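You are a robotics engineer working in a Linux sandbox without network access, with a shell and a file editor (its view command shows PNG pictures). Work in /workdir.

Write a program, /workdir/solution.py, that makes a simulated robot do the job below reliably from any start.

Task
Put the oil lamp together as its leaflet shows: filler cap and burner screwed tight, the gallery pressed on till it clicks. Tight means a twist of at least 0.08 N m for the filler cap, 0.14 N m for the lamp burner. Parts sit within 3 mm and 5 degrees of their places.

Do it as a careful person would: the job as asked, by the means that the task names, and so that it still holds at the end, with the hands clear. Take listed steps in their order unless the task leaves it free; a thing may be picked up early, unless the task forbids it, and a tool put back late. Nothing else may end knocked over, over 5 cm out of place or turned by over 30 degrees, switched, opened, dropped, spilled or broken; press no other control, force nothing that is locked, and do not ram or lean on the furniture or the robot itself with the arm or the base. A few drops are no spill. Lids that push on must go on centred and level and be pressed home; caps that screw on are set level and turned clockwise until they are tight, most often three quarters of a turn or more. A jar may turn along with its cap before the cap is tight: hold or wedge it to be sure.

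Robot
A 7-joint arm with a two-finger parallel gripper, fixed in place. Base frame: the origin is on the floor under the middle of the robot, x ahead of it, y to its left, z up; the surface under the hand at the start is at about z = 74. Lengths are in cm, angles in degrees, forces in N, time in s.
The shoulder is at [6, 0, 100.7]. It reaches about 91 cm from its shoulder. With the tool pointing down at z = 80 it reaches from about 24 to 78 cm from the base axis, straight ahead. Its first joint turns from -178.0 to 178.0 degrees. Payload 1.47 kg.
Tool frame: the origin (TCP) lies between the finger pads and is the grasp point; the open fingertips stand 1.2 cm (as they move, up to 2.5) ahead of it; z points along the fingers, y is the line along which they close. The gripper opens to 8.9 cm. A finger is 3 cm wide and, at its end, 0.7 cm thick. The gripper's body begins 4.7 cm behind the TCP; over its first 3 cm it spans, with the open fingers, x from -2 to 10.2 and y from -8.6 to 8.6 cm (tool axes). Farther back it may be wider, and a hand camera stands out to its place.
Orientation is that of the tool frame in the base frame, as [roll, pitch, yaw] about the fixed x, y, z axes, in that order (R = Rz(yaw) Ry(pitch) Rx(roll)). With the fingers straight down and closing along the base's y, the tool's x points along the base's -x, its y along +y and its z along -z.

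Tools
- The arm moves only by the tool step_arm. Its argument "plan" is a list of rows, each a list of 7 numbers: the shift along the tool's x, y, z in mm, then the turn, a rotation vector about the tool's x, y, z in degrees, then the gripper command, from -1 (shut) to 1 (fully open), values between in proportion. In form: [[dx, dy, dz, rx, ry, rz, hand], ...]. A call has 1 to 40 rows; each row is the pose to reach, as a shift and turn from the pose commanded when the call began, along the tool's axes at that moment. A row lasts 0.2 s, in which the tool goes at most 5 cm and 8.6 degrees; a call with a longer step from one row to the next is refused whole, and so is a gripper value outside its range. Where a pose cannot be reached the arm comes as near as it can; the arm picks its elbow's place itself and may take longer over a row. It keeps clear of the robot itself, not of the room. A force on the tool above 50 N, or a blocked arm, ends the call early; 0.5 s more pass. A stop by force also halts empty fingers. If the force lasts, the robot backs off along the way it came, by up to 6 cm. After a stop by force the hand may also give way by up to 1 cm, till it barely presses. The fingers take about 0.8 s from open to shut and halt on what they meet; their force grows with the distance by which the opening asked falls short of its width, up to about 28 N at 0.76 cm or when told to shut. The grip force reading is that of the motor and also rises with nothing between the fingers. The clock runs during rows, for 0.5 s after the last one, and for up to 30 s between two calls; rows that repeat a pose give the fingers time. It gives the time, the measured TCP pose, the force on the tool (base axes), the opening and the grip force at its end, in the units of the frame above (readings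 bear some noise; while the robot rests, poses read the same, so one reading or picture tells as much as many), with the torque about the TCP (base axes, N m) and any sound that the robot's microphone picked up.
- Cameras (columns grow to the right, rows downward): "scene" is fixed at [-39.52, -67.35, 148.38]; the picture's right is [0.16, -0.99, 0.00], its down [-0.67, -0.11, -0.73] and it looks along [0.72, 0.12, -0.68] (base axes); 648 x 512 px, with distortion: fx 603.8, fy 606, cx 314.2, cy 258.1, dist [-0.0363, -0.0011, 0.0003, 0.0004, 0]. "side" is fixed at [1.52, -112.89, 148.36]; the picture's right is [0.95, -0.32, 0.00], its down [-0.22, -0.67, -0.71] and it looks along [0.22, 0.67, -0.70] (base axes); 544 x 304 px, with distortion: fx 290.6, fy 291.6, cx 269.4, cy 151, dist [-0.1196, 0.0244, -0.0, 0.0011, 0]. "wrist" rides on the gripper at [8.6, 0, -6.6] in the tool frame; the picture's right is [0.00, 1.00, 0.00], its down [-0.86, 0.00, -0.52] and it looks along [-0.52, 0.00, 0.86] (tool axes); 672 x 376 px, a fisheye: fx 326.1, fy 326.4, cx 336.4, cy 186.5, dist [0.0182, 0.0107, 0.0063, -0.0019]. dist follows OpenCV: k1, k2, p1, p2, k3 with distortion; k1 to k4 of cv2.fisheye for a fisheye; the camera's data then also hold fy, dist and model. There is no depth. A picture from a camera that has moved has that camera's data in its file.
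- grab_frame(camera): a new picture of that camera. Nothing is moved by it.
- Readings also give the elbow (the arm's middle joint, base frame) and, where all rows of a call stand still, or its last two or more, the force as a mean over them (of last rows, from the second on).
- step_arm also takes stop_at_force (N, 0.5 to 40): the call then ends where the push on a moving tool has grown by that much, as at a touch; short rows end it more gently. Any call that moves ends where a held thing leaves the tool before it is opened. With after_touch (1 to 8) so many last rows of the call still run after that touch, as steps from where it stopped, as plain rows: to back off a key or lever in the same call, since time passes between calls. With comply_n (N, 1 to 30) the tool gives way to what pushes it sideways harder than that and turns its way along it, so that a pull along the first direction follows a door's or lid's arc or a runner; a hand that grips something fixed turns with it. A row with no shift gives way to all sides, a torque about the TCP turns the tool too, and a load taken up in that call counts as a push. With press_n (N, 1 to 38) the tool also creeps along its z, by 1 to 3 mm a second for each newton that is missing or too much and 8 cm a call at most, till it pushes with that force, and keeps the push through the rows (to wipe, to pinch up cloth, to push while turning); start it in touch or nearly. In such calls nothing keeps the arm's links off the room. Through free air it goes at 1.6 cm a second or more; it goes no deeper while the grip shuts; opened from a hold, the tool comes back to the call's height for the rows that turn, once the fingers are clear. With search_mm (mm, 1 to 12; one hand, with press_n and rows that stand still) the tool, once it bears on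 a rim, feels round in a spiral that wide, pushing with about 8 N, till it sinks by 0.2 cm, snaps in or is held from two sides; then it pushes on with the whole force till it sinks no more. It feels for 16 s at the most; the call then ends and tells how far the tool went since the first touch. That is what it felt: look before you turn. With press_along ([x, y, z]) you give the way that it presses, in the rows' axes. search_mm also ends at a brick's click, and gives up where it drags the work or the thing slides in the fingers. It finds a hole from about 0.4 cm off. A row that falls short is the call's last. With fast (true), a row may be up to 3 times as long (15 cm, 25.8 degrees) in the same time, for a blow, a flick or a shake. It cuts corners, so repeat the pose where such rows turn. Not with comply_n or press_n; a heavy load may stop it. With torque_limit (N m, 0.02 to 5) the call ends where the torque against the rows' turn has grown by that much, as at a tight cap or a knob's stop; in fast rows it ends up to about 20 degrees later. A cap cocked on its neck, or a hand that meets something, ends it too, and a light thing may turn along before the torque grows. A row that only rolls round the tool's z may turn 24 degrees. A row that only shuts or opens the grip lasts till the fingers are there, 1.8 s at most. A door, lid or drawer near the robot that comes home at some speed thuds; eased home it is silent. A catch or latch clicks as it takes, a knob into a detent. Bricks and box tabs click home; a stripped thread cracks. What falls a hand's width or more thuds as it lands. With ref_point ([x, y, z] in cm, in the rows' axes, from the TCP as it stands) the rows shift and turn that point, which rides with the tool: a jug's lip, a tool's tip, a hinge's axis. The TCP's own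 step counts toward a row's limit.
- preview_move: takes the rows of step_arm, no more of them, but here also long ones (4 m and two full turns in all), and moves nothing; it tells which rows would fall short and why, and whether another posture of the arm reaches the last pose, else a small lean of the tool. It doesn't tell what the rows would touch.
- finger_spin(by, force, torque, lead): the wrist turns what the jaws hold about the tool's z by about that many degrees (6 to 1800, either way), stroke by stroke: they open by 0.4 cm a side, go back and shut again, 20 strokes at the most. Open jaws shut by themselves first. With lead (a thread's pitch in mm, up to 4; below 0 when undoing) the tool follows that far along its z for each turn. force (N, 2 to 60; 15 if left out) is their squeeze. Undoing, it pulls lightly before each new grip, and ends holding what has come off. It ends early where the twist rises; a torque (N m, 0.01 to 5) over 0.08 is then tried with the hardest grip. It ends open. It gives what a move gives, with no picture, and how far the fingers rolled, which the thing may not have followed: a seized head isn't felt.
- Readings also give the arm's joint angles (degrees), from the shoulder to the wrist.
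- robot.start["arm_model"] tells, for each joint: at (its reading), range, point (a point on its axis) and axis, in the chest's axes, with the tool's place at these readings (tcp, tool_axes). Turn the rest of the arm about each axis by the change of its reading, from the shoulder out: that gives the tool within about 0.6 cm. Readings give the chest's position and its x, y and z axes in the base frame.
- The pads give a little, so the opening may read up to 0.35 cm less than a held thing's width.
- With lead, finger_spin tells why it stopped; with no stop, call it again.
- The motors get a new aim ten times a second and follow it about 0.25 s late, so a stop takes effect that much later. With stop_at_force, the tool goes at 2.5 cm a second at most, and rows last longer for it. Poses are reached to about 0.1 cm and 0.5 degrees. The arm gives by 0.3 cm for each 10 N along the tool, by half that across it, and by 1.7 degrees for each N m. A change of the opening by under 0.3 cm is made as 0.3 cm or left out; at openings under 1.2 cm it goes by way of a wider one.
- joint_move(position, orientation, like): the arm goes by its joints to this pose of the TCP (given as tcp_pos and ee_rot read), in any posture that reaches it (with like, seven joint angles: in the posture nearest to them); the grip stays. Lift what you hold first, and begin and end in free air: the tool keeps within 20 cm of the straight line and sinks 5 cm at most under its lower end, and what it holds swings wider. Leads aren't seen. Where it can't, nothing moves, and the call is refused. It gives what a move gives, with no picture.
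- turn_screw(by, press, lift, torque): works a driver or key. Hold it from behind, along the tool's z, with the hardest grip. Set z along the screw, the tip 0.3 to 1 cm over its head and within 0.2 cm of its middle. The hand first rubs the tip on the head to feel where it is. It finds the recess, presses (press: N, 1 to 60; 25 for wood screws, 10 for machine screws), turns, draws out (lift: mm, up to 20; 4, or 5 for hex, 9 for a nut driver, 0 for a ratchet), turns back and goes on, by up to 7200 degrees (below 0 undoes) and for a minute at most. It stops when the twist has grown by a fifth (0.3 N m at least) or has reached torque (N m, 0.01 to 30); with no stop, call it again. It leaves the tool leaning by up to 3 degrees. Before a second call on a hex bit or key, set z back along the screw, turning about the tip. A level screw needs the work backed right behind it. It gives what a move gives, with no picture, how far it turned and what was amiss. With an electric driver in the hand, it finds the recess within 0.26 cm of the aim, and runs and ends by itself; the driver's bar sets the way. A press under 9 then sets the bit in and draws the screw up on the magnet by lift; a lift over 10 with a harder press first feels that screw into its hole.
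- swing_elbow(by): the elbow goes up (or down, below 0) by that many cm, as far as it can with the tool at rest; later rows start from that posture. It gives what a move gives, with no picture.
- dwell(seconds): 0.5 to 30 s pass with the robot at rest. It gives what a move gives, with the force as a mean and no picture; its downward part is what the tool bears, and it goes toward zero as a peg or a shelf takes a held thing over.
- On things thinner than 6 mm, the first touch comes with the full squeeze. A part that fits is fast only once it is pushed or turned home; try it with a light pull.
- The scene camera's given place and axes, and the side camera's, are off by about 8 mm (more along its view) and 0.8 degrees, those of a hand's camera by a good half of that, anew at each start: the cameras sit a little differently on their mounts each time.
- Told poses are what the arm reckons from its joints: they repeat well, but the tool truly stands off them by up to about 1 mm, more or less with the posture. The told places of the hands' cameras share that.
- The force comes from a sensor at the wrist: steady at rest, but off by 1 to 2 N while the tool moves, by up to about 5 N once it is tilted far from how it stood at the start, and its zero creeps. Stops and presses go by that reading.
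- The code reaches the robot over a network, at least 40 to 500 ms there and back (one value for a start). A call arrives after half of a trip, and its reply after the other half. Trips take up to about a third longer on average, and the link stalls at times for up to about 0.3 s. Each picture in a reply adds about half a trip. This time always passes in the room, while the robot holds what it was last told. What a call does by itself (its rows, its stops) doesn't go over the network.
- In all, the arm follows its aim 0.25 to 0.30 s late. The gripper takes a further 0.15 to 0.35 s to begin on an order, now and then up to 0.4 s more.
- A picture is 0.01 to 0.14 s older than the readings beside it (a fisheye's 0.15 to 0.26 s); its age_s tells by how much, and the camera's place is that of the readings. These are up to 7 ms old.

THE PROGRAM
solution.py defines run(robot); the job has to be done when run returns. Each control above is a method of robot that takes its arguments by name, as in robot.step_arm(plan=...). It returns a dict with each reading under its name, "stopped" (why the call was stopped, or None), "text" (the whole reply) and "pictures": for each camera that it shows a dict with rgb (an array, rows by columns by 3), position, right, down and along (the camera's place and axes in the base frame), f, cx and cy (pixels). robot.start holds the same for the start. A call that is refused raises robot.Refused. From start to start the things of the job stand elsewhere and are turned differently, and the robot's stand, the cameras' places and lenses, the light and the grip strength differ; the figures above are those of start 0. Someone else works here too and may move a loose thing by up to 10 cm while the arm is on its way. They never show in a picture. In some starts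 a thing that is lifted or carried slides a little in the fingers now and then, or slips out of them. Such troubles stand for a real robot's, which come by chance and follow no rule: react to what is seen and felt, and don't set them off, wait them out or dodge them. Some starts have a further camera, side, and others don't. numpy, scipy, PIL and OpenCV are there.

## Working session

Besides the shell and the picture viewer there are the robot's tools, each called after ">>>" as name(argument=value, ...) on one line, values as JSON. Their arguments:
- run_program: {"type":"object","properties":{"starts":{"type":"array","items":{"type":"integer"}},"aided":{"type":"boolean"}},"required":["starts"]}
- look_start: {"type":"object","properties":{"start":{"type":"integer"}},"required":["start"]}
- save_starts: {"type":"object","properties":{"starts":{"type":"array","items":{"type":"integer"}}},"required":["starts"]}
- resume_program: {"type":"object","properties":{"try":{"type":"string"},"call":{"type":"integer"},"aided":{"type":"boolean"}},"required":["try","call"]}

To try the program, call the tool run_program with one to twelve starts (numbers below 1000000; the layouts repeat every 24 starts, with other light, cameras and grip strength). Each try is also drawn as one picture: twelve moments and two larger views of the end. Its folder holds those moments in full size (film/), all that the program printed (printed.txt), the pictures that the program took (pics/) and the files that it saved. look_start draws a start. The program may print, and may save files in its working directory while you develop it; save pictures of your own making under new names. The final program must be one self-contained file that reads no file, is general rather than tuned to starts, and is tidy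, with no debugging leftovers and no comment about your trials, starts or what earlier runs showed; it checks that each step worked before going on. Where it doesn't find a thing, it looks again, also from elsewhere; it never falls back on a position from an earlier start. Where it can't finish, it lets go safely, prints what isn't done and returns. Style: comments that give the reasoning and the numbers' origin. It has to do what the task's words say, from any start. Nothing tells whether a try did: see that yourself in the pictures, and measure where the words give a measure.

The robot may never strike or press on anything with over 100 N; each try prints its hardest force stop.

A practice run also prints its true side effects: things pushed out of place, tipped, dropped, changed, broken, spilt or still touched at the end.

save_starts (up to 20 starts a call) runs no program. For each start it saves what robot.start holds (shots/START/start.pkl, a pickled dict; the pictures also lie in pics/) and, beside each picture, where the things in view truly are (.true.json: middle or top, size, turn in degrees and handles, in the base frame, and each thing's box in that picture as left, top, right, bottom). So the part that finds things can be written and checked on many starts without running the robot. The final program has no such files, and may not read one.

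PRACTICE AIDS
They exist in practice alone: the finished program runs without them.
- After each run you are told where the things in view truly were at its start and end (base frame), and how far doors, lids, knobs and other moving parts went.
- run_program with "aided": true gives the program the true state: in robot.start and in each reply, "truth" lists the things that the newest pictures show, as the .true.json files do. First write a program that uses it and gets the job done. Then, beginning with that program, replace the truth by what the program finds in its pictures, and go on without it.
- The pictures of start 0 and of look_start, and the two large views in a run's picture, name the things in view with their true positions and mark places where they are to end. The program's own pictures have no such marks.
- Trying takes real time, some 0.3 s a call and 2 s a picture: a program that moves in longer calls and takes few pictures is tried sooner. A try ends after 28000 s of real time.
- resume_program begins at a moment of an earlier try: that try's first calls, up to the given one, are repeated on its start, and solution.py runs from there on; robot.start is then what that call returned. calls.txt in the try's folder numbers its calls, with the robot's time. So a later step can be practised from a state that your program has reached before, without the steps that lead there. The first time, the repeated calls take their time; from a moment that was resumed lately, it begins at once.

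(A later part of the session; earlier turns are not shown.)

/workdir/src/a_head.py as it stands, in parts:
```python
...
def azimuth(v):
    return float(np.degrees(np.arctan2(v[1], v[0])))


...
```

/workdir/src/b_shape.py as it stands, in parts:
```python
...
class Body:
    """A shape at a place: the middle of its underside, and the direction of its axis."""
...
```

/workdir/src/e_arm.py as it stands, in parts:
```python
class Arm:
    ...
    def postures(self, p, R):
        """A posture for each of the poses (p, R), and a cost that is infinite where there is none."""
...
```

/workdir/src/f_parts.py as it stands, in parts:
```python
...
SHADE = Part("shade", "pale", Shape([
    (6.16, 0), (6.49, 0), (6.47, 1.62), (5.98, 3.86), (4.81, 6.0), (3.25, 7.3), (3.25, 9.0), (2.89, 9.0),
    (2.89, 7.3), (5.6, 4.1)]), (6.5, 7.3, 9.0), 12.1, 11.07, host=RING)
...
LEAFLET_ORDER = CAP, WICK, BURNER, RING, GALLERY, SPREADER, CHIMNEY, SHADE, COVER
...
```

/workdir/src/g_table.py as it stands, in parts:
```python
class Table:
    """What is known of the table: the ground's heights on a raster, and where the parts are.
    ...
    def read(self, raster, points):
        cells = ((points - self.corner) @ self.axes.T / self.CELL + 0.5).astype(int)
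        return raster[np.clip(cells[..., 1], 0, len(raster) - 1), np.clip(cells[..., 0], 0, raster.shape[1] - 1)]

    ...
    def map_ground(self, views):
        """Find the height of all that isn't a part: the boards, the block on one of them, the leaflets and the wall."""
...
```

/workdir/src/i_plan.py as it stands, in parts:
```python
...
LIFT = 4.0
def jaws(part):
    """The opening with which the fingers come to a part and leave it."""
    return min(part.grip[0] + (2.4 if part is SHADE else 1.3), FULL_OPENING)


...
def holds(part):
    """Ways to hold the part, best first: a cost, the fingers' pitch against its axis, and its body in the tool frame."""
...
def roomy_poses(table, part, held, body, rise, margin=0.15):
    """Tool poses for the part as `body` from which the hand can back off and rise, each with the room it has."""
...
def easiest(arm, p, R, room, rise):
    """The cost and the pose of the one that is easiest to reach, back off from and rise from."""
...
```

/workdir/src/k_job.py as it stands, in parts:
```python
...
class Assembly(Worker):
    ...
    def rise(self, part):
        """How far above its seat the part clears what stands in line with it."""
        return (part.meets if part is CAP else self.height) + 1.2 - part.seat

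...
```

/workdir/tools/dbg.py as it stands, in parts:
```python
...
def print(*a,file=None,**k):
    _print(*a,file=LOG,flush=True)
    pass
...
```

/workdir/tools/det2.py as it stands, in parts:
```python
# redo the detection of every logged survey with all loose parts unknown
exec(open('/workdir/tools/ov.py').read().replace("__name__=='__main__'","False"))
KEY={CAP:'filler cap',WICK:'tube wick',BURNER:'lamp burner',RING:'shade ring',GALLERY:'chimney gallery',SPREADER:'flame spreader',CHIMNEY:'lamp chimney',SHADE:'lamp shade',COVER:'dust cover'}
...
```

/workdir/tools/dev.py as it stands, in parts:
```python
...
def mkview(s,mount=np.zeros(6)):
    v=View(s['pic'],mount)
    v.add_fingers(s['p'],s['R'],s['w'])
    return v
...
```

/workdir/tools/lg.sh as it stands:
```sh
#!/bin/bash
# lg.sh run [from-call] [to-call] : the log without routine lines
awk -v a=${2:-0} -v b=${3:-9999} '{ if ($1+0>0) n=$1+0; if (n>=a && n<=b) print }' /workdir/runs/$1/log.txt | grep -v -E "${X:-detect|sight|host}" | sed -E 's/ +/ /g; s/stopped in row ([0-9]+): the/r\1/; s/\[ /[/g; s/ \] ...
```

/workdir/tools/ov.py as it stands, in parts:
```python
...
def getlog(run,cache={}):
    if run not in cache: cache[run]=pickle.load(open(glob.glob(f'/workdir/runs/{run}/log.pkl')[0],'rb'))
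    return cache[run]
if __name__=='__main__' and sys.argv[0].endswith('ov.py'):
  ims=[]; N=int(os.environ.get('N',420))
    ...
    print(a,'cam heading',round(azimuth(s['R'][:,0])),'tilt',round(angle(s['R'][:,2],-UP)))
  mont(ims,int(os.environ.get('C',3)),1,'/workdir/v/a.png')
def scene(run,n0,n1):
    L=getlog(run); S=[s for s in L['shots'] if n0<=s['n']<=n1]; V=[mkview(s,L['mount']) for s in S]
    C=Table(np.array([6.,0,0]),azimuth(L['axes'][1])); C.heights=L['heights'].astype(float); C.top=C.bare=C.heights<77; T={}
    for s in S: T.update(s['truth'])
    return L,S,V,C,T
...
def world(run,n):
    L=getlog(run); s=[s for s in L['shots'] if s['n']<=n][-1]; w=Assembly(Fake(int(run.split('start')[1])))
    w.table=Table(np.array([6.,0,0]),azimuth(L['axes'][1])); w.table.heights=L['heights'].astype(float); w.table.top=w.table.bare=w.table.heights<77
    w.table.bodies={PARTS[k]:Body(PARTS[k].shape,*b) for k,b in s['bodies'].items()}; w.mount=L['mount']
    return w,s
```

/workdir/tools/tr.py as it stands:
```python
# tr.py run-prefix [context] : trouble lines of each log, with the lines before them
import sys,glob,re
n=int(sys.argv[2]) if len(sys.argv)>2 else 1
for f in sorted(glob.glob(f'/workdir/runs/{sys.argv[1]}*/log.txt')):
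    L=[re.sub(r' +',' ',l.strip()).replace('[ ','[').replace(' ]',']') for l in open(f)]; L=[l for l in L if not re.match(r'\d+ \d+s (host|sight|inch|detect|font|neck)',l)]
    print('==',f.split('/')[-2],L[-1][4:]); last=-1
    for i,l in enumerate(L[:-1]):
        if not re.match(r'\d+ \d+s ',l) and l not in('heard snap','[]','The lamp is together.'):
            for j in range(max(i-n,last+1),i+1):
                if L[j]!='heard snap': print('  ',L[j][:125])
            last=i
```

>>> run_program(starts=[69,71,48,49,51,77,78,58], aided=true)

```text
start 69: the program ran to its end; ended at 769 s after 462 calls; force stops 0; side effects: none; picture: runs/034_start69/film.png
truly, at the start (base frame, cm): lamp font middle [35.3, -53.9, 80.8], turned -139.0 degrees; tube wick middle [60.4, -44.5, 77.0], turned 24.0 degrees; shade ring middle [67.5, -32.3, 75.9], turned 3.0 degrees; flame spreader middle [56.9, -40.3, 76.7], turned 102.0 degrees; lamp chimney middle [6.2, -71.2, 82.2], turned -128.0 degrees; lamp shade middle [26.1, -71.4, 79.5], turned -107.0 degrees; dust cover middle [11.0, -64.0, 76.4], turned -26.0 degrees; filler cap middle [42.5, -28.1, 74.9], turned 113.0 degrees; lamp burner middle [47.9, -35.3, 77.3], turned 128.0 degrees; chimney gallery middle [50.6, -45.4, 76.5], turned -147.0 degrees; shade board middle [18.1, -73.3, 74.5], turned -137.0 degrees
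truly, at the end (base frame, cm): lamp font middle [35.2, -53.9, 80.8], turned -139.0 degrees; tube wick middle [35.3, -53.9, 85.8], turned -79.0 degrees; shade ring middle [35.3, -53.9, 85.1], turned -39.0 degrees; flame spreader middle [35.3, -53.9, 87.7], turned 73.0 degrees; lamp chimney middle [35.3, -54.0, 93.3], turned -101.0 degrees; lamp shade middle [35.3, -53.9, 89.6], turned -98.0 degrees; dust cover middle [35.3, -53.9, 101.2], turned 0.0 degrees; filler cap middle [31.7, -57.0, 83.1], turned 139.0 degrees; lamp burner middle [35.2, -53.9, 85.0], turned 110.0 degrees; chimney gallery middle [35.2, -53.9, 86.1], turned -167.0 degrees

start 71: the program ran to its end; ended at 678 s after 374 calls; force stops 0; side effects: none; picture: runs/034_start71/film.png
truly, at the start (base frame, cm): lamp font middle [68.9, -16.2, 80.8], turned -119.0 degrees; tube wick middle [49.8, 3.1, 75.2], turned -84.0 degrees; shade ring middle [64.3, 24.2, 75.9], turned 106.0 degrees; flame spreader middle [56.3, 8.1, 76.7], turned -153.0 degrees; lamp chimney middle [54.9, -52.8, 82.2], turned -141.0 degrees; lamp shade middle [72.0, -48.2, 79.5], turned -154.0 degrees; dust cover middle [56.9, -35.3, 76.4], turned -170.0 degrees; filler cap middle [63.5, 11.0, 75.9], turned 25.0 degrees; lamp burner middle [73.3, 11.9, 77.3], turned 161.0 degrees; chimney gallery middle [66.0, 3.9, 76.5], turned -84.0 degrees
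truly, at the end (base frame, cm): lamp font middle [68.8, -16.3, 80.8], turned -119.0 degrees; tube wick middle [68.8, -16.4, 85.8], turned -91.0 degrees; shade ring middle [68.9, -16.4, 85.1], turned 80.0 degrees; flame spreader middle [68.8, -16.4, 87.7], turned -178.0 degrees; lamp chimney middle [68.8, -16.3, 93.3], turned -106.0 degrees; lamp shade middle [68.8, -16.4, 89.6], turned -135.0 degrees; dust cover middle [68.9, -16.4, 101.2], turned -147.0 degrees; filler cap middle [66.5, -20.4, 83.1], turned 61.0 degrees; lamp burner middle [68.8, -16.3, 85.0], turned 140.0 degrees; chimney gallery middle [68.8, -16.3, 86.1], turned -99.0 degrees

start 48: the program ran to its end; ended at 872 s after 569 calls; force stops 0; side effects: none; picture: runs/034_start48/film.png
truly, at the start (base frame, cm): lamp font middle [40.2, -46.8, 80.8], turned -34.0 degrees; tube wick middle [45.9, -22.8, 75.1], turned -125.0 degrees; shade ring middle [68.7, -25.3, 75.9], turned -124.0 degrees; flame spreader middle [65.4, -36.7, 76.7], turned -100.0 degrees; lamp chimney middle [5.1, -50.5, 76.5], turned 70.0 degrees; lamp shade middle [26.5, -74.7, 79.5], turned -84.0 degrees; dust cover middle [24.2, -56.3, 76.4], turned -75.0 degrees; filler cap middle [62.5, -16.0, 75.9], turned 90.0 degrees; lamp burner middle [52.4, -29.9, 77.3], turned 43.0 degrees; chimney gallery middle [57.6, -34.7, 76.5], turned -124.0 degrees
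truly, at the end (base frame, cm): lamp font middle [40.3, -46.8, 80.8], turned -33.0 degrees; tube wick middle [40.3, -46.8, 85.8], turned 177.0 degrees; shade ring middle [40.4, -46.8, 85.1], turned -155.0 degrees; flame spreader middle [40.3, -46.8, 87.7], turned -136.0 degrees; lamp chimney middle [40.3, -46.8, 93.3], turned 147.0 degrees; lamp shade middle [40.4, -46.6, 89.6], turned -71.0 degrees; dust cover middle [40.3, -46.7, 101.2], turned -57.0 degrees; lamp burner middle [40.3, -46.8, 85.0], turned 34.0 degrees; chimney gallery middle [40.3, -46.8, 86.1], turned -153.0 degrees

start 49: the program ran to its end; ended at 690 s after 397 calls; force stops 0; side effects: none; picture: runs/034_start49/film.png
truly, at the start (base frame, cm): lamp font middle [65.9, -4.7, 80.8], turned -162.0 degrees; tube wick middle [73.4, 13.8, 77.0], turned 68.0 degrees; shade ring middle [71.1, 29.6, 75.9], turned 86.0 degrees; flame spreader middle [51.7, 22.6, 76.7], turned 163.0 degrees; lamp chimney middle [51.3, -37.4, 82.2], turned 69.0 degrees; lamp shade middle [71.3, -25.5, 79.5], turned -20.0 degrees; dust cover middle [67.2, -42.6, 76.4], turned 97.0 degrees; filler cap middle [57.5, 26.0, 75.9], turned 156.0 degrees; lamp burner middle [51.8, 33.6, 77.3], turned 118.0 degrees; chimney gallery middle [64.7, 14.2, 76.5], turned -81.0 degrees; shade board middle [63.7, -32.2, 74.5], turned -93.0 degrees
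truly, at the end (base frame, cm): lamp font middle [65.8, -4.7, 80.8], turned -162.0 degrees; tube wick middle [65.8, -4.7, 85.8], turned 53.0 degrees; shade ring middle [65.8, -4.6, 85.1], turned 35.0 degrees; flame spreader middle [65.7, -4.7, 87.7], turned 91.0 degrees; lamp chimney middle [65.8, -4.7, 93.3], turned 111.0 degrees; lamp shade middle [65.8, -4.7, 89.5], turned 6.0 degrees; dust cover middle [65.9, -4.7, 101.2], turned 138.0 degrees; filler cap middle [61.3, -6.1, 83.1], turned 136.0 degrees; lamp burner middle [65.8, -4.7, 85.0], turned 63.0 degrees; chimney gallery middle [65.8, -4.7, 86.1], turned -97.0 degrees

start 51: the program ran to its end; ended at 814 s after 519 calls; force stops 0; side effects: none; picture: runs/034_start51/film.png
truly, at the start (base frame, cm): lamp font middle [45.3, -52.1, 80.8], turned -36.0 degrees; tube wick middle [56.8, -23.8, 77.0], turned 16.0 degrees; shade ring middle [72.5, -24.9, 75.9], turned -57.0 degrees; flame spreader middle [64.2, -39.1, 76.7], turned -47.0 degrees; lamp chimney middle [8.0, -67.5, 82.2], turned 33.0 degrees; lamp shade middle [27.1, -73.0, 79.5], turned -136.0 degrees; dust cover middle [17.5, -57.4, 76.4], turned -103.0 degrees; filler cap middle [63.0, -17.2, 75.9], turned 166.0 degrees; lamp burner middle [48.1, -27.5, 77.3], turned -24.0 degrees; chimney gallery middle [58.6, -37.9, 76.5], turned -35.0 degrees; shade board middle [23.4, -67.9, 74.5], turned -129.0 degrees
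truly, at the end (base frame, cm): lamp font middle [43.4, -49.3, 80.8], turned -35.0 degrees; tube wick middle [43.5, -49.3, 85.8], turned -13.0 degrees; shade ring middle [43.4, -49.3, 85.1], turned -72.0 degrees; flame spreader middle [43.4, -49.3, 87.7], turned -78.0 degrees; lamp chimney middle [43.4, -49.3, 93.3], turned 76.0 degrees; lamp shade middle [43.5, -49.2, 89.6], turned -116.0 degrees; dust cover middle [43.4, -49.3, 101.2], turned -80.0 degrees; filler cap middle [47.3, -52.0, 83.1], turned 154.0 degrees; lamp burner middle [43.4, -49.3, 85.0], turned -42.0 degrees; chimney gallery middle [43.4, -49.3, 86.1], turned -44.0 degrees

start 77: the program ran to its end; ended at 1038 s after 606 calls; force stops 0; side effects: none; picture: runs/034_start77/film.png
truly, at the start (base frame, cm): lamp font middle [68.4, -5.4, 80.8], turned -62.0 degrees; tube wick middle [54.3, 29.2, 77.0], turned 96.0 degrees; shade ring middle [70.8, 25.0, 75.9], turned -90.0 degrees; flame spreader middle [60.9, 20.8, 76.7], turned 91.0 degrees; lamp chimney middle [55.3, -29.6, 82.2], turned -163.0 degrees; lamp shade middle [51.0, -44.3, 79.1], turned 135.0 degrees; dust cover middle [67.9, -39.1, 76.4], turned -40.0 degrees; filler cap middle [76.5, 12.6, 75.9], turned 137.0 degrees; lamp burner middle [52.1, 14.4, 77.1], turned -63.0 degrees; chimney gallery middle [66.8, 13.8, 76.5], turned -13.0 degrees
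truly, at the end (base frame, cm): lamp font middle [68.4, -5.8, 80.8], turned -65.0 degrees; tube wick middle [68.4, -5.8, 85.8], turned 48.0 degrees; shade ring middle [68.4, -5.8, 85.1], turned -118.0 degrees; flame spreader middle [68.4, -5.8, 87.7], turned 60.0 degrees; lamp chimney middle [68.4, -5.8, 93.3], turned -179.0 degrees; lamp shade middle [51.0, -44.3, 79.1], turned 135.0 degrees; dust cover middle [67.9, -39.1, 76.4], turned -40.0 degrees; filler cap middle [70.4, -10.1, 83.0], turned 14.0 degrees; lamp burner middle [68.4, -5.8, 85.0], turned -64.0 degrees; chimney gallery middle [68.4, -5.8, 86.1], turned -33.0 degrees; shade board middle [63.8, -29.6, 74.5], turned -91.0 degrees; oil lamp leaflet middle [89.2, -31.5, 87.3], turned -89.0 degrees

start 78: the program ran to its end; ended at 840 s after 430 calls; force stops 0; side effects: none; picture: runs/034_start78/film.png
truly, at the start (base frame, cm): lamp font middle [65.7, -19.0, 80.8], turned 75.0 degrees; tube wick middle [66.6, 3.3, 77.0], turned -95.0 degrees; shade ring middle [70.1, 19.1, 75.8], turned 128.0 degrees; flame spreader middle [72.6, -2.3, 76.7], turned -7.0 degrees; lamp chimney middle [54.1, -58.1, 82.2], turned -23.0 degrees; lamp shade middle [70.1, -52.2, 79.5], turned 24.0 degrees; dust cover middle [53.8, -49.6, 76.4], turned -111.0 degrees; filler cap middle [70.7, 4.5, 75.9], turned -177.0 degrees; lamp burner middle [53.1, 18.0, 77.1], turned 70.0 degrees; chimney gallery middle [53.5, 0.8, 76.5], turned -126.0 degrees
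truly, at the end (base frame, cm): lamp font middle [65.6, -18.9, 80.8], turned 76.0 degrees; tube wick middle [65.6, -18.9, 85.8], turned -134.0 degrees; shade ring middle [65.6, -18.9, 85.1], turned 97.0 degrees; flame spreader middle [65.7, -18.9, 87.7], turned -14.0 degrees; lamp chimney middle [65.6, -19.0, 93.3], turned 14.0 degrees; lamp shade middle [65.6, -18.9, 89.5], turned 47.0 degrees; dust cover middle [65.6, -19.0, 101.2], turned -72.0 degrees; filler cap middle [66.8, -14.4, 83.1], turned -106.0 degrees; lamp burner middle [65.6, -18.9, 85.0], turned -39.0 degrees; chimney gallery middle [65.6, -18.9, 86.1], turned -136.0 degrees; burner board middle [65.2, 4.3, 75.3], turned -90.0 degrees

start 58: the program ran to its end; ended at 687 s after 394 calls; force stops 0; side effects: none; picture: runs/034_start58/film.png
truly, at the start (base frame, cm): lamp font middle [66.7, -2.2, 80.8], turned -88.0 degrees; tube wick middle [77.0, 12.1, 77.0], turned 27.0 degrees; shade ring middle [69.0, 25.5, 75.9], turned -90.0 degrees; flame spreader middle [58.1, 32.3, 76.7], turned 8.0 degrees; lamp chimney middle [56.5, -38.2, 82.2], turned 22.0 degrees; lamp shade middle [58.1, -22.0, 79.5], turned 121.0 degrees; dust cover middle [70.7, -35.5, 76.4], turned 173.0 degrees; filler cap middle [54.3, 33.2, 75.9], turned -1.0 degrees; lamp burner middle [52.9, 14.0, 77.3], turned 75.0 degrees; chimney gallery middle [56.1, 22.7, 76.5], turned 135.0 degrees; shade board middle [65.9, -28.4, 74.5], turned -83.0 degrees
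truly, at the end (base frame, cm): lamp font middle [66.7, -2.3, 80.8], turned -89.0 degrees; shade ring middle [66.7, -2.3, 85.1], turned -113.0 degrees; flame spreader middle [66.7, -2.3, 87.7], turned 18.0 degrees; lamp chimney middle [66.7, -2.3, 93.3], turned 61.0 degrees; lamp shade middle [66.8, -2.3, 89.6], turned 141.0 degrees; dust cover middle [66.8, -2.3, 101.2], turned -159.0 degrees; filler cap middle [66.8, -7.0, 83.1], turned -67.0 degrees; lamp burner middle [66.7, -2.3, 85.0], turned 65.0 degrees; chimney gallery middle [66.7, -2.3, 86.1], turned 110.0 degrees; burner board middle [64.5, 20.0, 75.3], turned -90.0 degrees
```

```bash
cd /workdir; python3 tools/tr.py 034 2
```

```text
== 034_start48 567 calls 111 pics 1287 s real 161 cpu
   274 448s press gallery 22 [0.02 0.07 -0.05] 3.67 [-1.2 0.7 21.4] snap
   stopped 275 stopped in row 4: the held thing left the tool; the commanded pose is now the measured one
   386 611s held chimney e[-0.21 0.08 -0.37] tilt 0/5 T[-0.39 0.14 0.1] 0.23 [0. 0. 0.] 0.53
   388 614s lower chimney e[-0.18 0.07 -0.37] tilt 0/5 1.51 [-0.6 -0.2 -0.7] stopped in row 4: the force on
   chimney: it doesn't go onto its place
== 034_start49 397 calls 74 pics 927 s real 139 cpu
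   378 666s lower cover e[-0.1 0.06 -0.03] tilt 0/0 -0.08 [-0.4 0.2 -0.4] stopped in row 7: the force on
   381 669s sits cover e[-0.08 0.05 -0.33] tilt 0/0 0.40 [0.02 0.04 -0.38] 0.27 1
   jm [18.09 -0.18 0.01 106.53 -52.92 66.36 91.93] [-1.9 -0.4 19.8 106.6 -52.5 66. 91.4] None
== 034_start51 519 calls 101 pics 1097 s real 142 cpu
   300 474s hover gallery e[-0.04 0.1 -0.02] tilt 0/0 0.37
   303 480s grip gallery 5.07
   stopped 304 stopped in row 5: the held thing left the tool; the commanded pose is now the measured one
   gallery: it slipped out of the fingers
   378 579s press gallery 22 [0. 0.05 -0.06] 3.64 [-0.7 0.7 22.1] snap
   stopped 379 stopped in row 4: the held thing left the tool; the commanded pose is now the measured one
== 034_start58 394 calls 70 pics 929 s real 141 cpu
   289 477s press gallery 22 [-0.04 -0.04 -0.] 3.67 [-2. 0.8 22.4] snap
   stopped 290 stopped in row 4: the held thing left the tool; the commanded pose is now the measured one
== 034_start69 462 calls 85 pics 1093 s real 184 cpu
   162 277s plan wick True 10.00 [-0.52 0. 3.72] 10.00
   168 287s hover wick e[4.55 3.66 -0.01] tilt 0/0 -0.00
   wick: it is no longer where it was seen
== 034_start71 374 calls 66 pics 925 s real 135 cpu
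   270 463s press gallery 27 [-0.02 -0.02 -0.11] 3.40 [0. 0.4 25.5] snap
   stopped 271 stopped in row 4: the held thing left the tool; the commanded pose is now the measured one
== 034_start77 606 calls 128 pics 1316 s real 217 cpu
   131 238s sits cap e[0.18 0.13 0.27] tilt 0/0 0.07 [-0.02 -0.03 0.17] 0.49 1
   148 262s sits cap e[0.14 0.08 -0.16] tilt 0/0 0.11 [-0.09 -0.03 -0.26] 0.40 3
   filler cap: it doesn't sit in its place
   234 394s grip burner 2.97
   236 396s held burner e[0.01 0.03 -0.01] tilt 22/21 T[0.01 -0.03 0.01] 0.31 [-0. 0.02 -0.] 1.36
   heard thud
   jm [18.79 -2.75 0.02 129.48 -5.1 43.27 20.46] [17. -2.7 1.8 129.3 -5. 43.3 20.4] the held thing left the tool; the commanded 
   burner: it slipped out of the fingers
   363 603s hover ring e[0.01 0.03 0.09] tilt 0/0 0.37
   366 608s grip ring 0.00
   shade ring: the fingers didn't close on it as planned
   526 857s inspect shade e[0.02 0.03 -0.03] tilt 5/5 0.40
   526 857s plan shade True 60.00 [-7.86 0. 5.45] 60.14
   shade: no free way for the hand
   591 1010s grip shade 6.44
   593 1012s held shade e[-0.02 0.04 -0.02] tilt 5/5 T[-0.04 -0.02 -0.02] 0.32 [-0.01 -0.01 -0.01] 0.27
   shade: no free way for the hand
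   595 1014s held shade e[0.07 0.03 0.01] tilt 5/5 T[0.02 -0.07 0.03] 0.32 [0. 0.02 0.] 0.01
   shade: no free way for the hand
   597 1017s held shade e[0.01 -0.04 -0.] tilt 5/5 T[0.02 0.02 0.03] 0.32 [0. 0.02 -0.] 0.12
   shade: no free way for the hand
   599 1020s held shade e[0.03 -0.03 0.01] tilt 5/5 T[0.03 0. 0.03] 0.33 [0.01 -0.01 0.01] 0.06
   shade: no free way for the hand
   601 1023s held shade e[0.07 -0.01 0.] tilt 5/5 T[0.03 -0.04 0.05] 0.33 [0.01 -0.01 0.02] 0.05
   shade: no free way for the hand
   603 1026s held shade e[0.04 0. -0.03] tilt 5/5 T[-0.01 -0.02 0.04] 0.33 [-0.02 0.01 -0.04] 0.10
   Not done: shade, dust cover
== 034_start78 430 calls 82 pics 1086 s real 171 cpu
   117 229s plan wick True 0.00 [0. 0. 3.76] 0.00
   122 240s hover wick e[7.12 -5.65 -0.01] tilt 0/0 0.00
   wick: it is no longer where it was seen
```

```bash
cd /workdir; export OMP_NUM_THREADS=1 OPENBLAS_NUM_THREADS=1; grep -h "grip ring" runs/03*/log.txt | awk '{print $NF}' | sort | uniq -c | tr '\n' ';'; echo; grep -H "plan shade" runs/03*/log.txt | awk '{print $6,$7}' | sort | uniq -c | tr '\n' ';'; echo; W=140 tools/lg.sh 034_start77 355 420; X="detect|sight" tools/lg.sh 034_start77 120 150 | grep -v inch; W=140 tools/lg.sh 034_start48 325 392
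```

```text
      1 0.00;      4 0.24;      1 0.28;      1 0.29;      2 0.36;      2 0.38;      1 0.39;      1 0.41;      1 0.43;      1 0.44;      2 0.45;      1 0.47;      6 0.48;      1 0.49;
     20 60.00 [-7.86;      2 70.00 [-8.46;
357 592s sits burner e[-0.07 -0.04 -0.05] tilt 1/0 0.25 [-0.01 -0.02 -0.05] 0.54 1
357 592s plan ring True 0.00 [0. 6.77 3.69] 0.00
363 603s hover ring e[0.01 0.03 0.09] tilt 0/0 0.37
366 608s grip ring 0.00
shade ring: the fingers didn't close on it as planned
410 665s plan ring True 0.00 [0. 6.77 3.69] 0.00
414 674s hover ring e[-0.03 -0.01 0.09] tilt 0/0 0.36
417 679s grip ring 0.39
419 681s held ring e[-0.04 -0.14 -0.09] tilt 0/1 T[-0.1 0.11 0.09] 0.33 [0. -0.02 0.28] 0.53
120 222s stroke cap 95.02 95 0.02 [0. 0.02 -0.05] [-0.8 0.6 3.] 
124 229s stroke cap 49.62 95 -0.08 [-0.03 0.03 -0.05] [-0.2 0.3 0.1] r5 torque grew by the amount as
128 234s stroke cap 2.62 95 0.12 [0.08 -0.03 -0.01] [-5. -0.1 9.5] 
131 238s host neck at[70.61 -9.94 82.55] tilt 0 0.00 [0. 0. 0.]
131 238s sits cap e[0.18 0.13 0.27] tilt 0/0 0.07 [-0.02 -0.03 0.17] 0.49 1
148 262s host neck at[70.62 -9.99 82.55] tilt 0 0.00 [0. 0. 0.]
148 262s sits cap e[0.14 0.08 -0.16] tilt 0/0 0.11 [-0.09 -0.03 -0.26] 0.40 3
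filler cap: it doesn't sit in its place
326 536s held chimney e[-0.16 0.24 -0.12] tilt 1/5 T[-0.28 0.02 -0.14] 0.12 [-0.01 0.01 -0.01] 0.61
329 539s held chimney e[-0.2 0.14 -0.11] tilt 0/5 T[-0.23 0.1 -0.1] 0.20 [0.04 0.04 0.06] 0.55
331 542s lower chimney e[-0.15 0.16 -0.1] tilt 0/5 1.78 [-0.2 -0.2 -0.1] r3 force on
333 543s held chimney e[-0.23 0.1 -0.41] tilt 0/5 T[-0.44 0.14 0.11] 0.23 [0. 0.04 0.01] 0.61
335 546s lower chimney e[-0.1 0.11 -0.37] tilt 0/5 1.51 [-0.3 -0.1 0.1] r4 force on
337 547s held chimney e[-0.15 0.07 -0.36] tilt 0/5 T[-0.36 0.1 0.12] 0.24 [0.01 0.01 0.01] 0.23
339 549s lower chimney e[-0.15 0.05 -0.34] tilt 0/5 1.54 [-0.4 0.1 0.7] r4 force on
341 551s held chimney e[-0.12 0.15 -0.32] tilt 0/5 T[-0.37 0.03 0.06] 0.23 [-0.02 -0.03 -0.02] 0.18
343 553s lower chimney e[-0.11 0.11 -0.38] tilt 0/5 1.50 [-0.2 -0.2 0.1] r3 force on
345 554s held chimney e[-0.13 0.07 -0.36] tilt 0/5 T[-0.36 0.08 0.13] 0.23 [0. 0.04 0.01] 0.40
347 557s lower chimney e[-0.12 0.12 -0.37] tilt 0/5 1.11 [-0.6 -0.5 -0.4] r5 force on
350 563s held chimney e[-0.1 0.07 -0.38] tilt 1/4 T[-0.36 0.06 0.16] 0.19 [0.03 -0.01 0.03] 0.31
352 566s lower chimney e[-0.09 0.02 -0.37] tilt 0/5 1.11 [-0.3 -0.3 -0.7] r5 force on
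353 570s ease chimney e[-0.1 -0. -0.4] tilt 1/5 1.08 [-0.4 1.1 4.1] 
355 571s held chimney e[-0.11 0.04 -0.34] tilt 1/6 T[-0.32 0.08 0.15] 0.22 [-0.03 0.02 -0.04] 0.23
357 574s lower chimney e[-0.17 0.12 -0.35] tilt 0/5 1.53 [-0.2 -0.3 -0.4] r4 force on
359 575s held chimney e[-0.16 0.04 -0.31] tilt 0/5 T[-0.31 0.12 0.11] 0.23 [0.01 0.02 0.01] 0.36
361 578s lower chimney e[-0.2 0.04 -0.37] tilt 0/5 1.51 [-0.3 -0.1 -0.2] r4 force on
363 579s held chimney e[-0.14 0.04 -0.39] tilt 0/5 T[-0.37 0.11 0.16] 0.24 [-0. 0.01 -0.] 0.03
365 582s lower chimney e[-0.2 0.04 -0.36] tilt 0/5 1.12 [-0.8 0. -0.2] r5 force on
368 587s held chimney e[-0.14 0.14 -0.38] tilt 0/5 T[-0.42 0.06 0.09] 0.21 [-0.03 -0.04 -0.04] 0.51
370 590s lower chimney e[-0.21 0.15 -0.41] tilt 0/5 1.07 [-0.6 -0.4 -0.6] r5 force on
371 594s ease chimney e[-0.15 0.09 -0.43] tilt 0/5 1.05 [0.2 0.3 3.4] 
373 595s held chimney e[-0.21 0.11 -0.24] tilt 0/5 T[-0.31 0.12 -0.01] 0.22 [-0.01 -0.02 -0.02] 0.29
375 598s lower chimney e[-0.18 0.13 -0.36] tilt 0/5 1.52 [-0.5 -0.1 -0.4] r3 force on
377 599s held chimney e[-0.1 0.08 -0.34] tilt 0/5 T[-0.35 0.05 0.12] 0.21 [0.03 0.01 0.04] 0.43
379 602s lower chimney e[-0.17 0.1 -0.41] tilt 0/5 1.07 [-0.6 -0.3 -0.7] r5 force on
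382 607s held chimney e[-0.15 0.09 -0.37] tilt 0/4 T[-0.39 0.09 0.11] 0.16 [-0.01 0.04 -0.02] 0.06
384 610s lower chimney e[-0.15 0.04 -0.38] tilt 0/5 1.50 [-0.5 -0.2 -0.6] r4 force on
386 611s held chimney e[-0.21 0.08 -0.37] tilt 0/5 T[-0.39 0.14 0.1] 0.23 [0. 0. 0.] 0.53
388 614s lower chimney e[-0.18 0.07 -0.37] tilt 0/5 1.51 [-0.6 -0.2 -0.7] r4 force on
chimney: it doesn't go onto its place
392 619s held chimney e[-0.24 0.11 -0.35] tilt 0/5 T[-0.41 0.15 0.04] 0.21 [-0.02 0. -0.03] 0.57
```

```bash
cd /workdir; export OMP_NUM_THREADS=1 OPENBLAS_NUM_THREADS=1; cat > /tmp/r1.py <<'E'
exec(open('/workdir/tools/ov.py').read().replace("__name__=='__main__'","False"))
np.set_printoptions(precision=2,suppress=True,linewidth=200)
w,s=world('034_start77',526); a=w.arm; t=w.table; w.lamp+=list(LEAFLET_ORDER[:7])
for m in s['marks']:
    if m[0]=='inspect': t.bodies[SHADE]=Body(SHADE.shape,m[2],m[3])
a.p,a.R=s['p'],s['R']; a.q=a.postures(a.p,a.R)[0][0]; a.width=jaws(SHADE)
body=t.bodies[SHADE]; print(body.middle,body.axis,a.q)
seat=w.seat(SHADE,0); rise=w.rise(SHADE)
from collections import defaultdict
S=defaultdict(lambda:[0,0,0,0,0,9,9])
for cost,pitch,held in holds(SHADE):
    tk=roomy_poses(t,SHADE,held,body,LIFT); r=S[pitch]; r[0]+=1
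    if len(tk[0]):
        r[1]+=1; c=easiest(a,*tk,LIFT)[0]; r[2]+=int(np.isfinite(c)); r[5]=min(r[5],round(c,2))
        pu=roomy_poses(t,SHADE,held,seat,rise); r[3]+=len(pu[0])>0
        c=easiest(a,*pu,rise)[0]; r[4]+=int(np.isfinite(c)); r[6]=min(r[6],round(c,2))
for k in sorted(S): print(k,S[k])
print([(round(c,2),p,h.base) for c,p,h in holds(SHADE)[:5]])
im=cv2.applyColorMap(np.clip((t.heights-74)**0.5*40,0,255).astype(np.uint8),cv2.COLORMAP_VIRIDIS)
for k,b in t.bodies.items():
    c=((b.middle-t.corner)@t.axes.T/0.4).astype(int); cv2.circle(im,tuple(map(int,c)),int(b.shape.radius/0.4),(0,0,255),1)
cv2.imwrite('/workdir/v/a.png',np.hstack([cv2.resize(im,None,fx=1.504,fy=1.504)[:376],s['pic']['rgb'][:,:,::-1]]))
E
python3 /tmp/r1.py
```

```text
[ 51.02 -44.27  79.07] [-0.06 -0.07  1.  ] [-44.52   6.23   0.01 119.51   0.37  24.55  -0.44]
-100 [4, 0, 0, 0, 0, 9, 9]
-90 [11, 0, 0, 0, 0, 9, 9]
-80 [12, 8, 8, 0, 0, np.float64(0.5), 9]
-70 [11, 11, 11, 11, 11, np.float64(0.42), np.float64(0.58)]
-60 [14, 14, 14, 14, 14, np.float64(0.35), np.float64(0.48)]
-50 [15, 15, 15, 13, 13, np.float64(0.28), np.float64(0.77)]
-40 [19, 19, 19, 4, 4, np.float64(0.17), np.float64(1.35)]
-30 [25, 25, 25, 0, 0, np.float64(0.2), 9]
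-20 [35, 35, 35, 0, 0, np.float64(0.2), 9]
-10 [37, 25, 25, 0, 0, np.float64(0.25), 9]
0 [42, 0, 0, 0, 0, 9, 9]
10 [37, 0, 0, 0, 0, 9, 9]
20 [35, 0, 0, 0, 0, 9, 9]
30 [25, 14, 14, 0, 0, np.float64(0.0), 9]
40 [19, 19, 19, 4, 4, np.float64(0.13), np.float64(1.18)]
50 [15, 15, 15, 13, 13, np.float64(0.06), np.float64(1.22)]
60 [14, 14, 14, 14, 14, np.float64(0.04), np.float64(0.33)]
70 [11, 11, 11, 11, 11, np.float64(0.03), np.float64(0.37)]
80 [12, 12, 12, 0, 0, np.float64(1.5), 9]
90 [11, 0, 0, 0, 0, 9, 9]
100 [5, 0, 0, 0, 0, 9, 9]
[(np.float64(0.76), 0, array([0.  , 0.  , 9.02])), (np.float64(0.79), 0, array([-0.4 ,  0.  ,  9.02])), (np.float64(0.79), 0, array([0.4 , 0.  , 9.02])), (np.float64(0.88), 0, array([-0.8 ,  0.  ,  9.02])), (np.float64(0.88), 0, array([0.8 , 0.  , 9.02]))]
```

View /workdir/v/a.png

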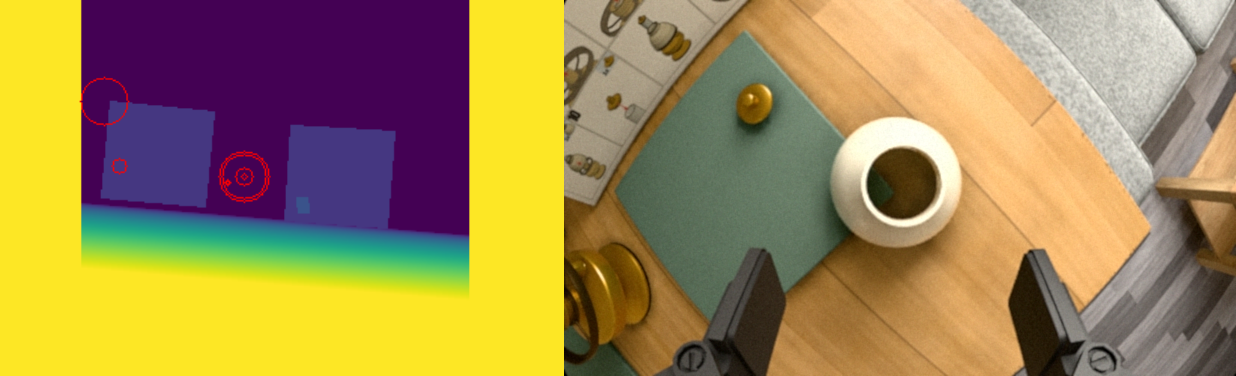

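```bash
cd /workdir; python3 - <<'E'
import cv2,numpy as np,glob
ims=[]
for k in range(24):
    f=glob.glob(f'shots/{k}/pics/*scene.png')[0]; im=cv2.resize(cv2.imread(f),(324,256),interpolation=cv2.INTER_AREA); cv2.putText(im,str(k),(5,20),0,0.7,(0,0,255),2); ims.append(im)
cv2.imwrite('v/a.png',np.vstack([np.hstack(ims[i:i+6]) for i in range(0,24,6)]))
E
```

```text
(no output)
```

View /workdir/v/a.png

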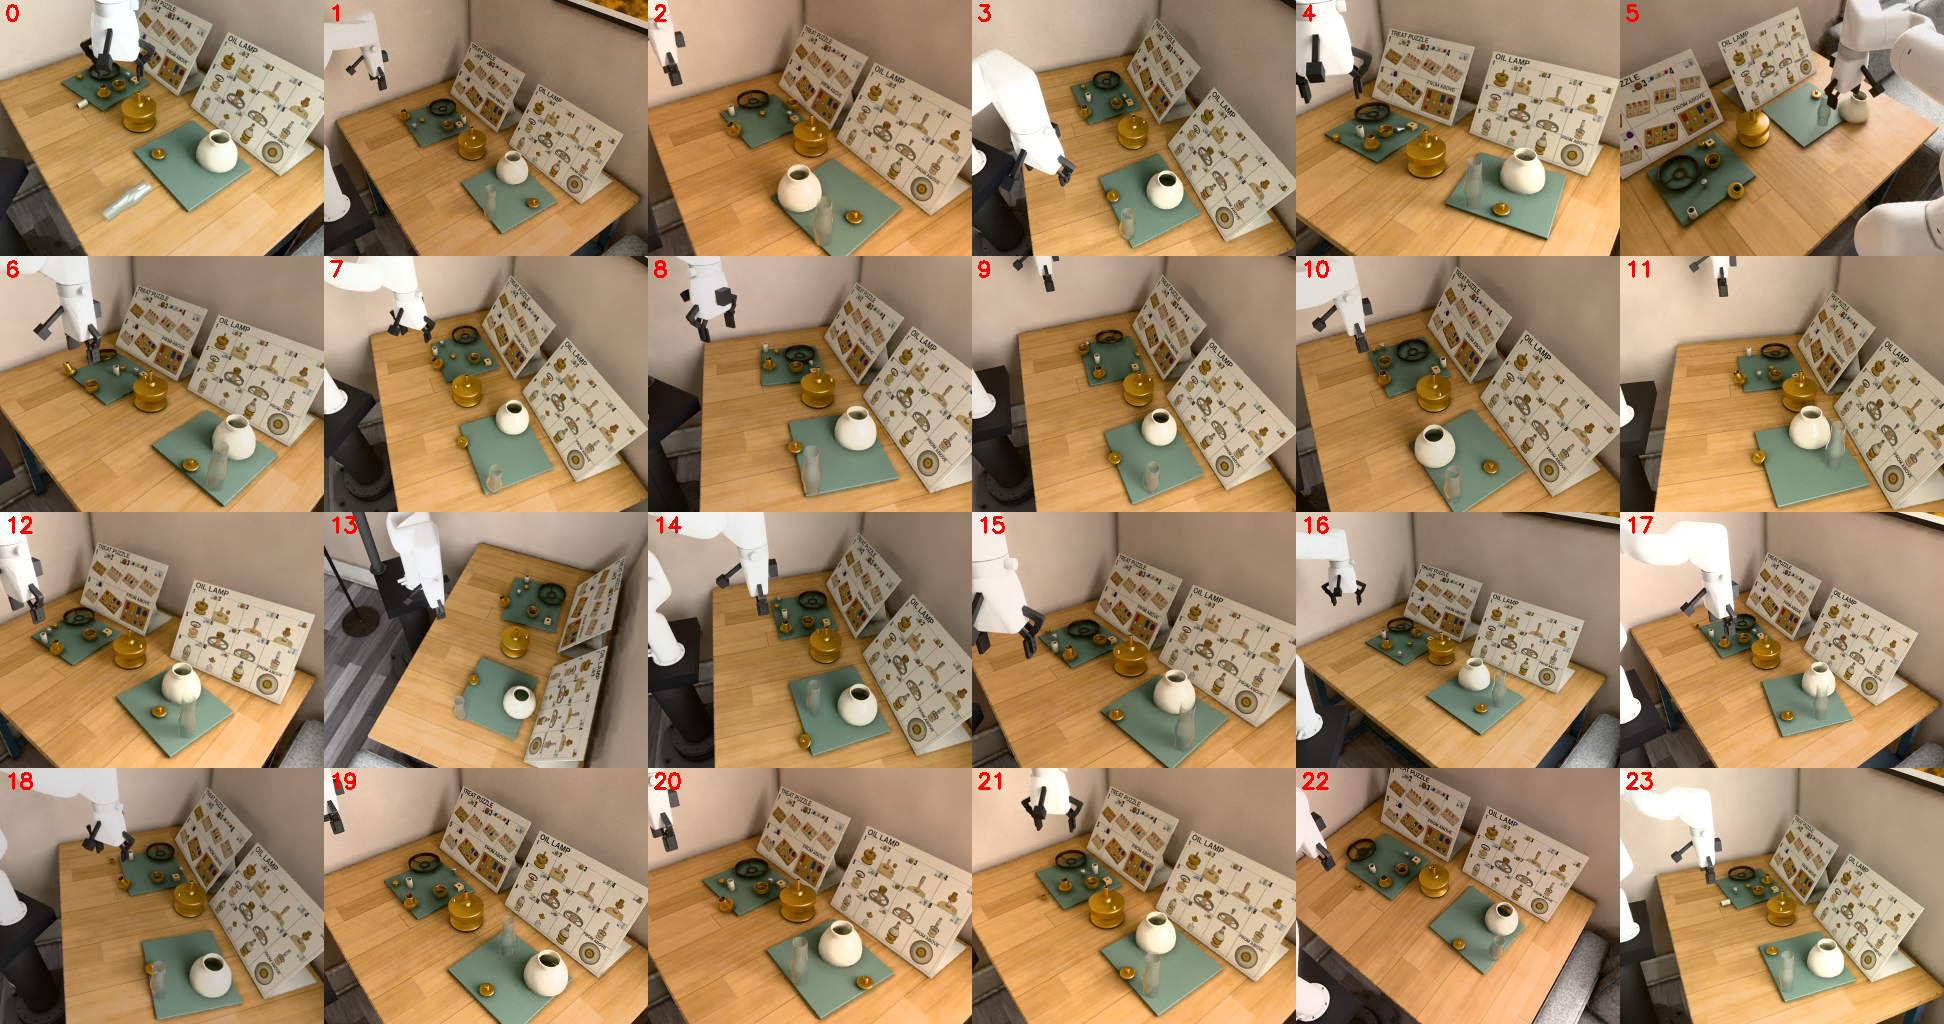

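```bash
cd /workdir; export OMP_NUM_THREADS=1 OPENBLAS_NUM_THREADS=1; cat > /tmp/r3.py <<'E'
exec(open('/workdir/tools/ov.py').read().replace("__name__=='__main__'","False"))
ims=[]
for r in sorted(os.path.basename(os.path.dirname(f)) for f in glob.glob('/workdir/runs/03[34]_*/log.pkl'))[:16]:
    L=getlog(r); V=[mkview(s,L['mount']) for s in L['shots'][:9]]
    t=Table(np.array([6.,0,0]),azimuth(L['axes'][1])); t.map_ground(V)
    im=np.zeros(t.heights.shape+(3,),np.uint8); im[...,0]=t.top*150; im[...,1]=t.bare*150; im[...,2]=np.clip((t.heights-74)**0.5*50,0,200)
    if hasattr(t,'sides'): im[np.abs(t.sides)<0.3]=255
    cv2.putText(im,r[4:],(5,240),0,0.5,(255,255,255),1); ims.append(im)
cv2.imwrite('/workdir/v/a.png',np.vstack([np.hstack(ims[i:i+4]) for i in range(0,16,4)]))
E
python3 /tmp/r3.py
```

```text
(no output)
```

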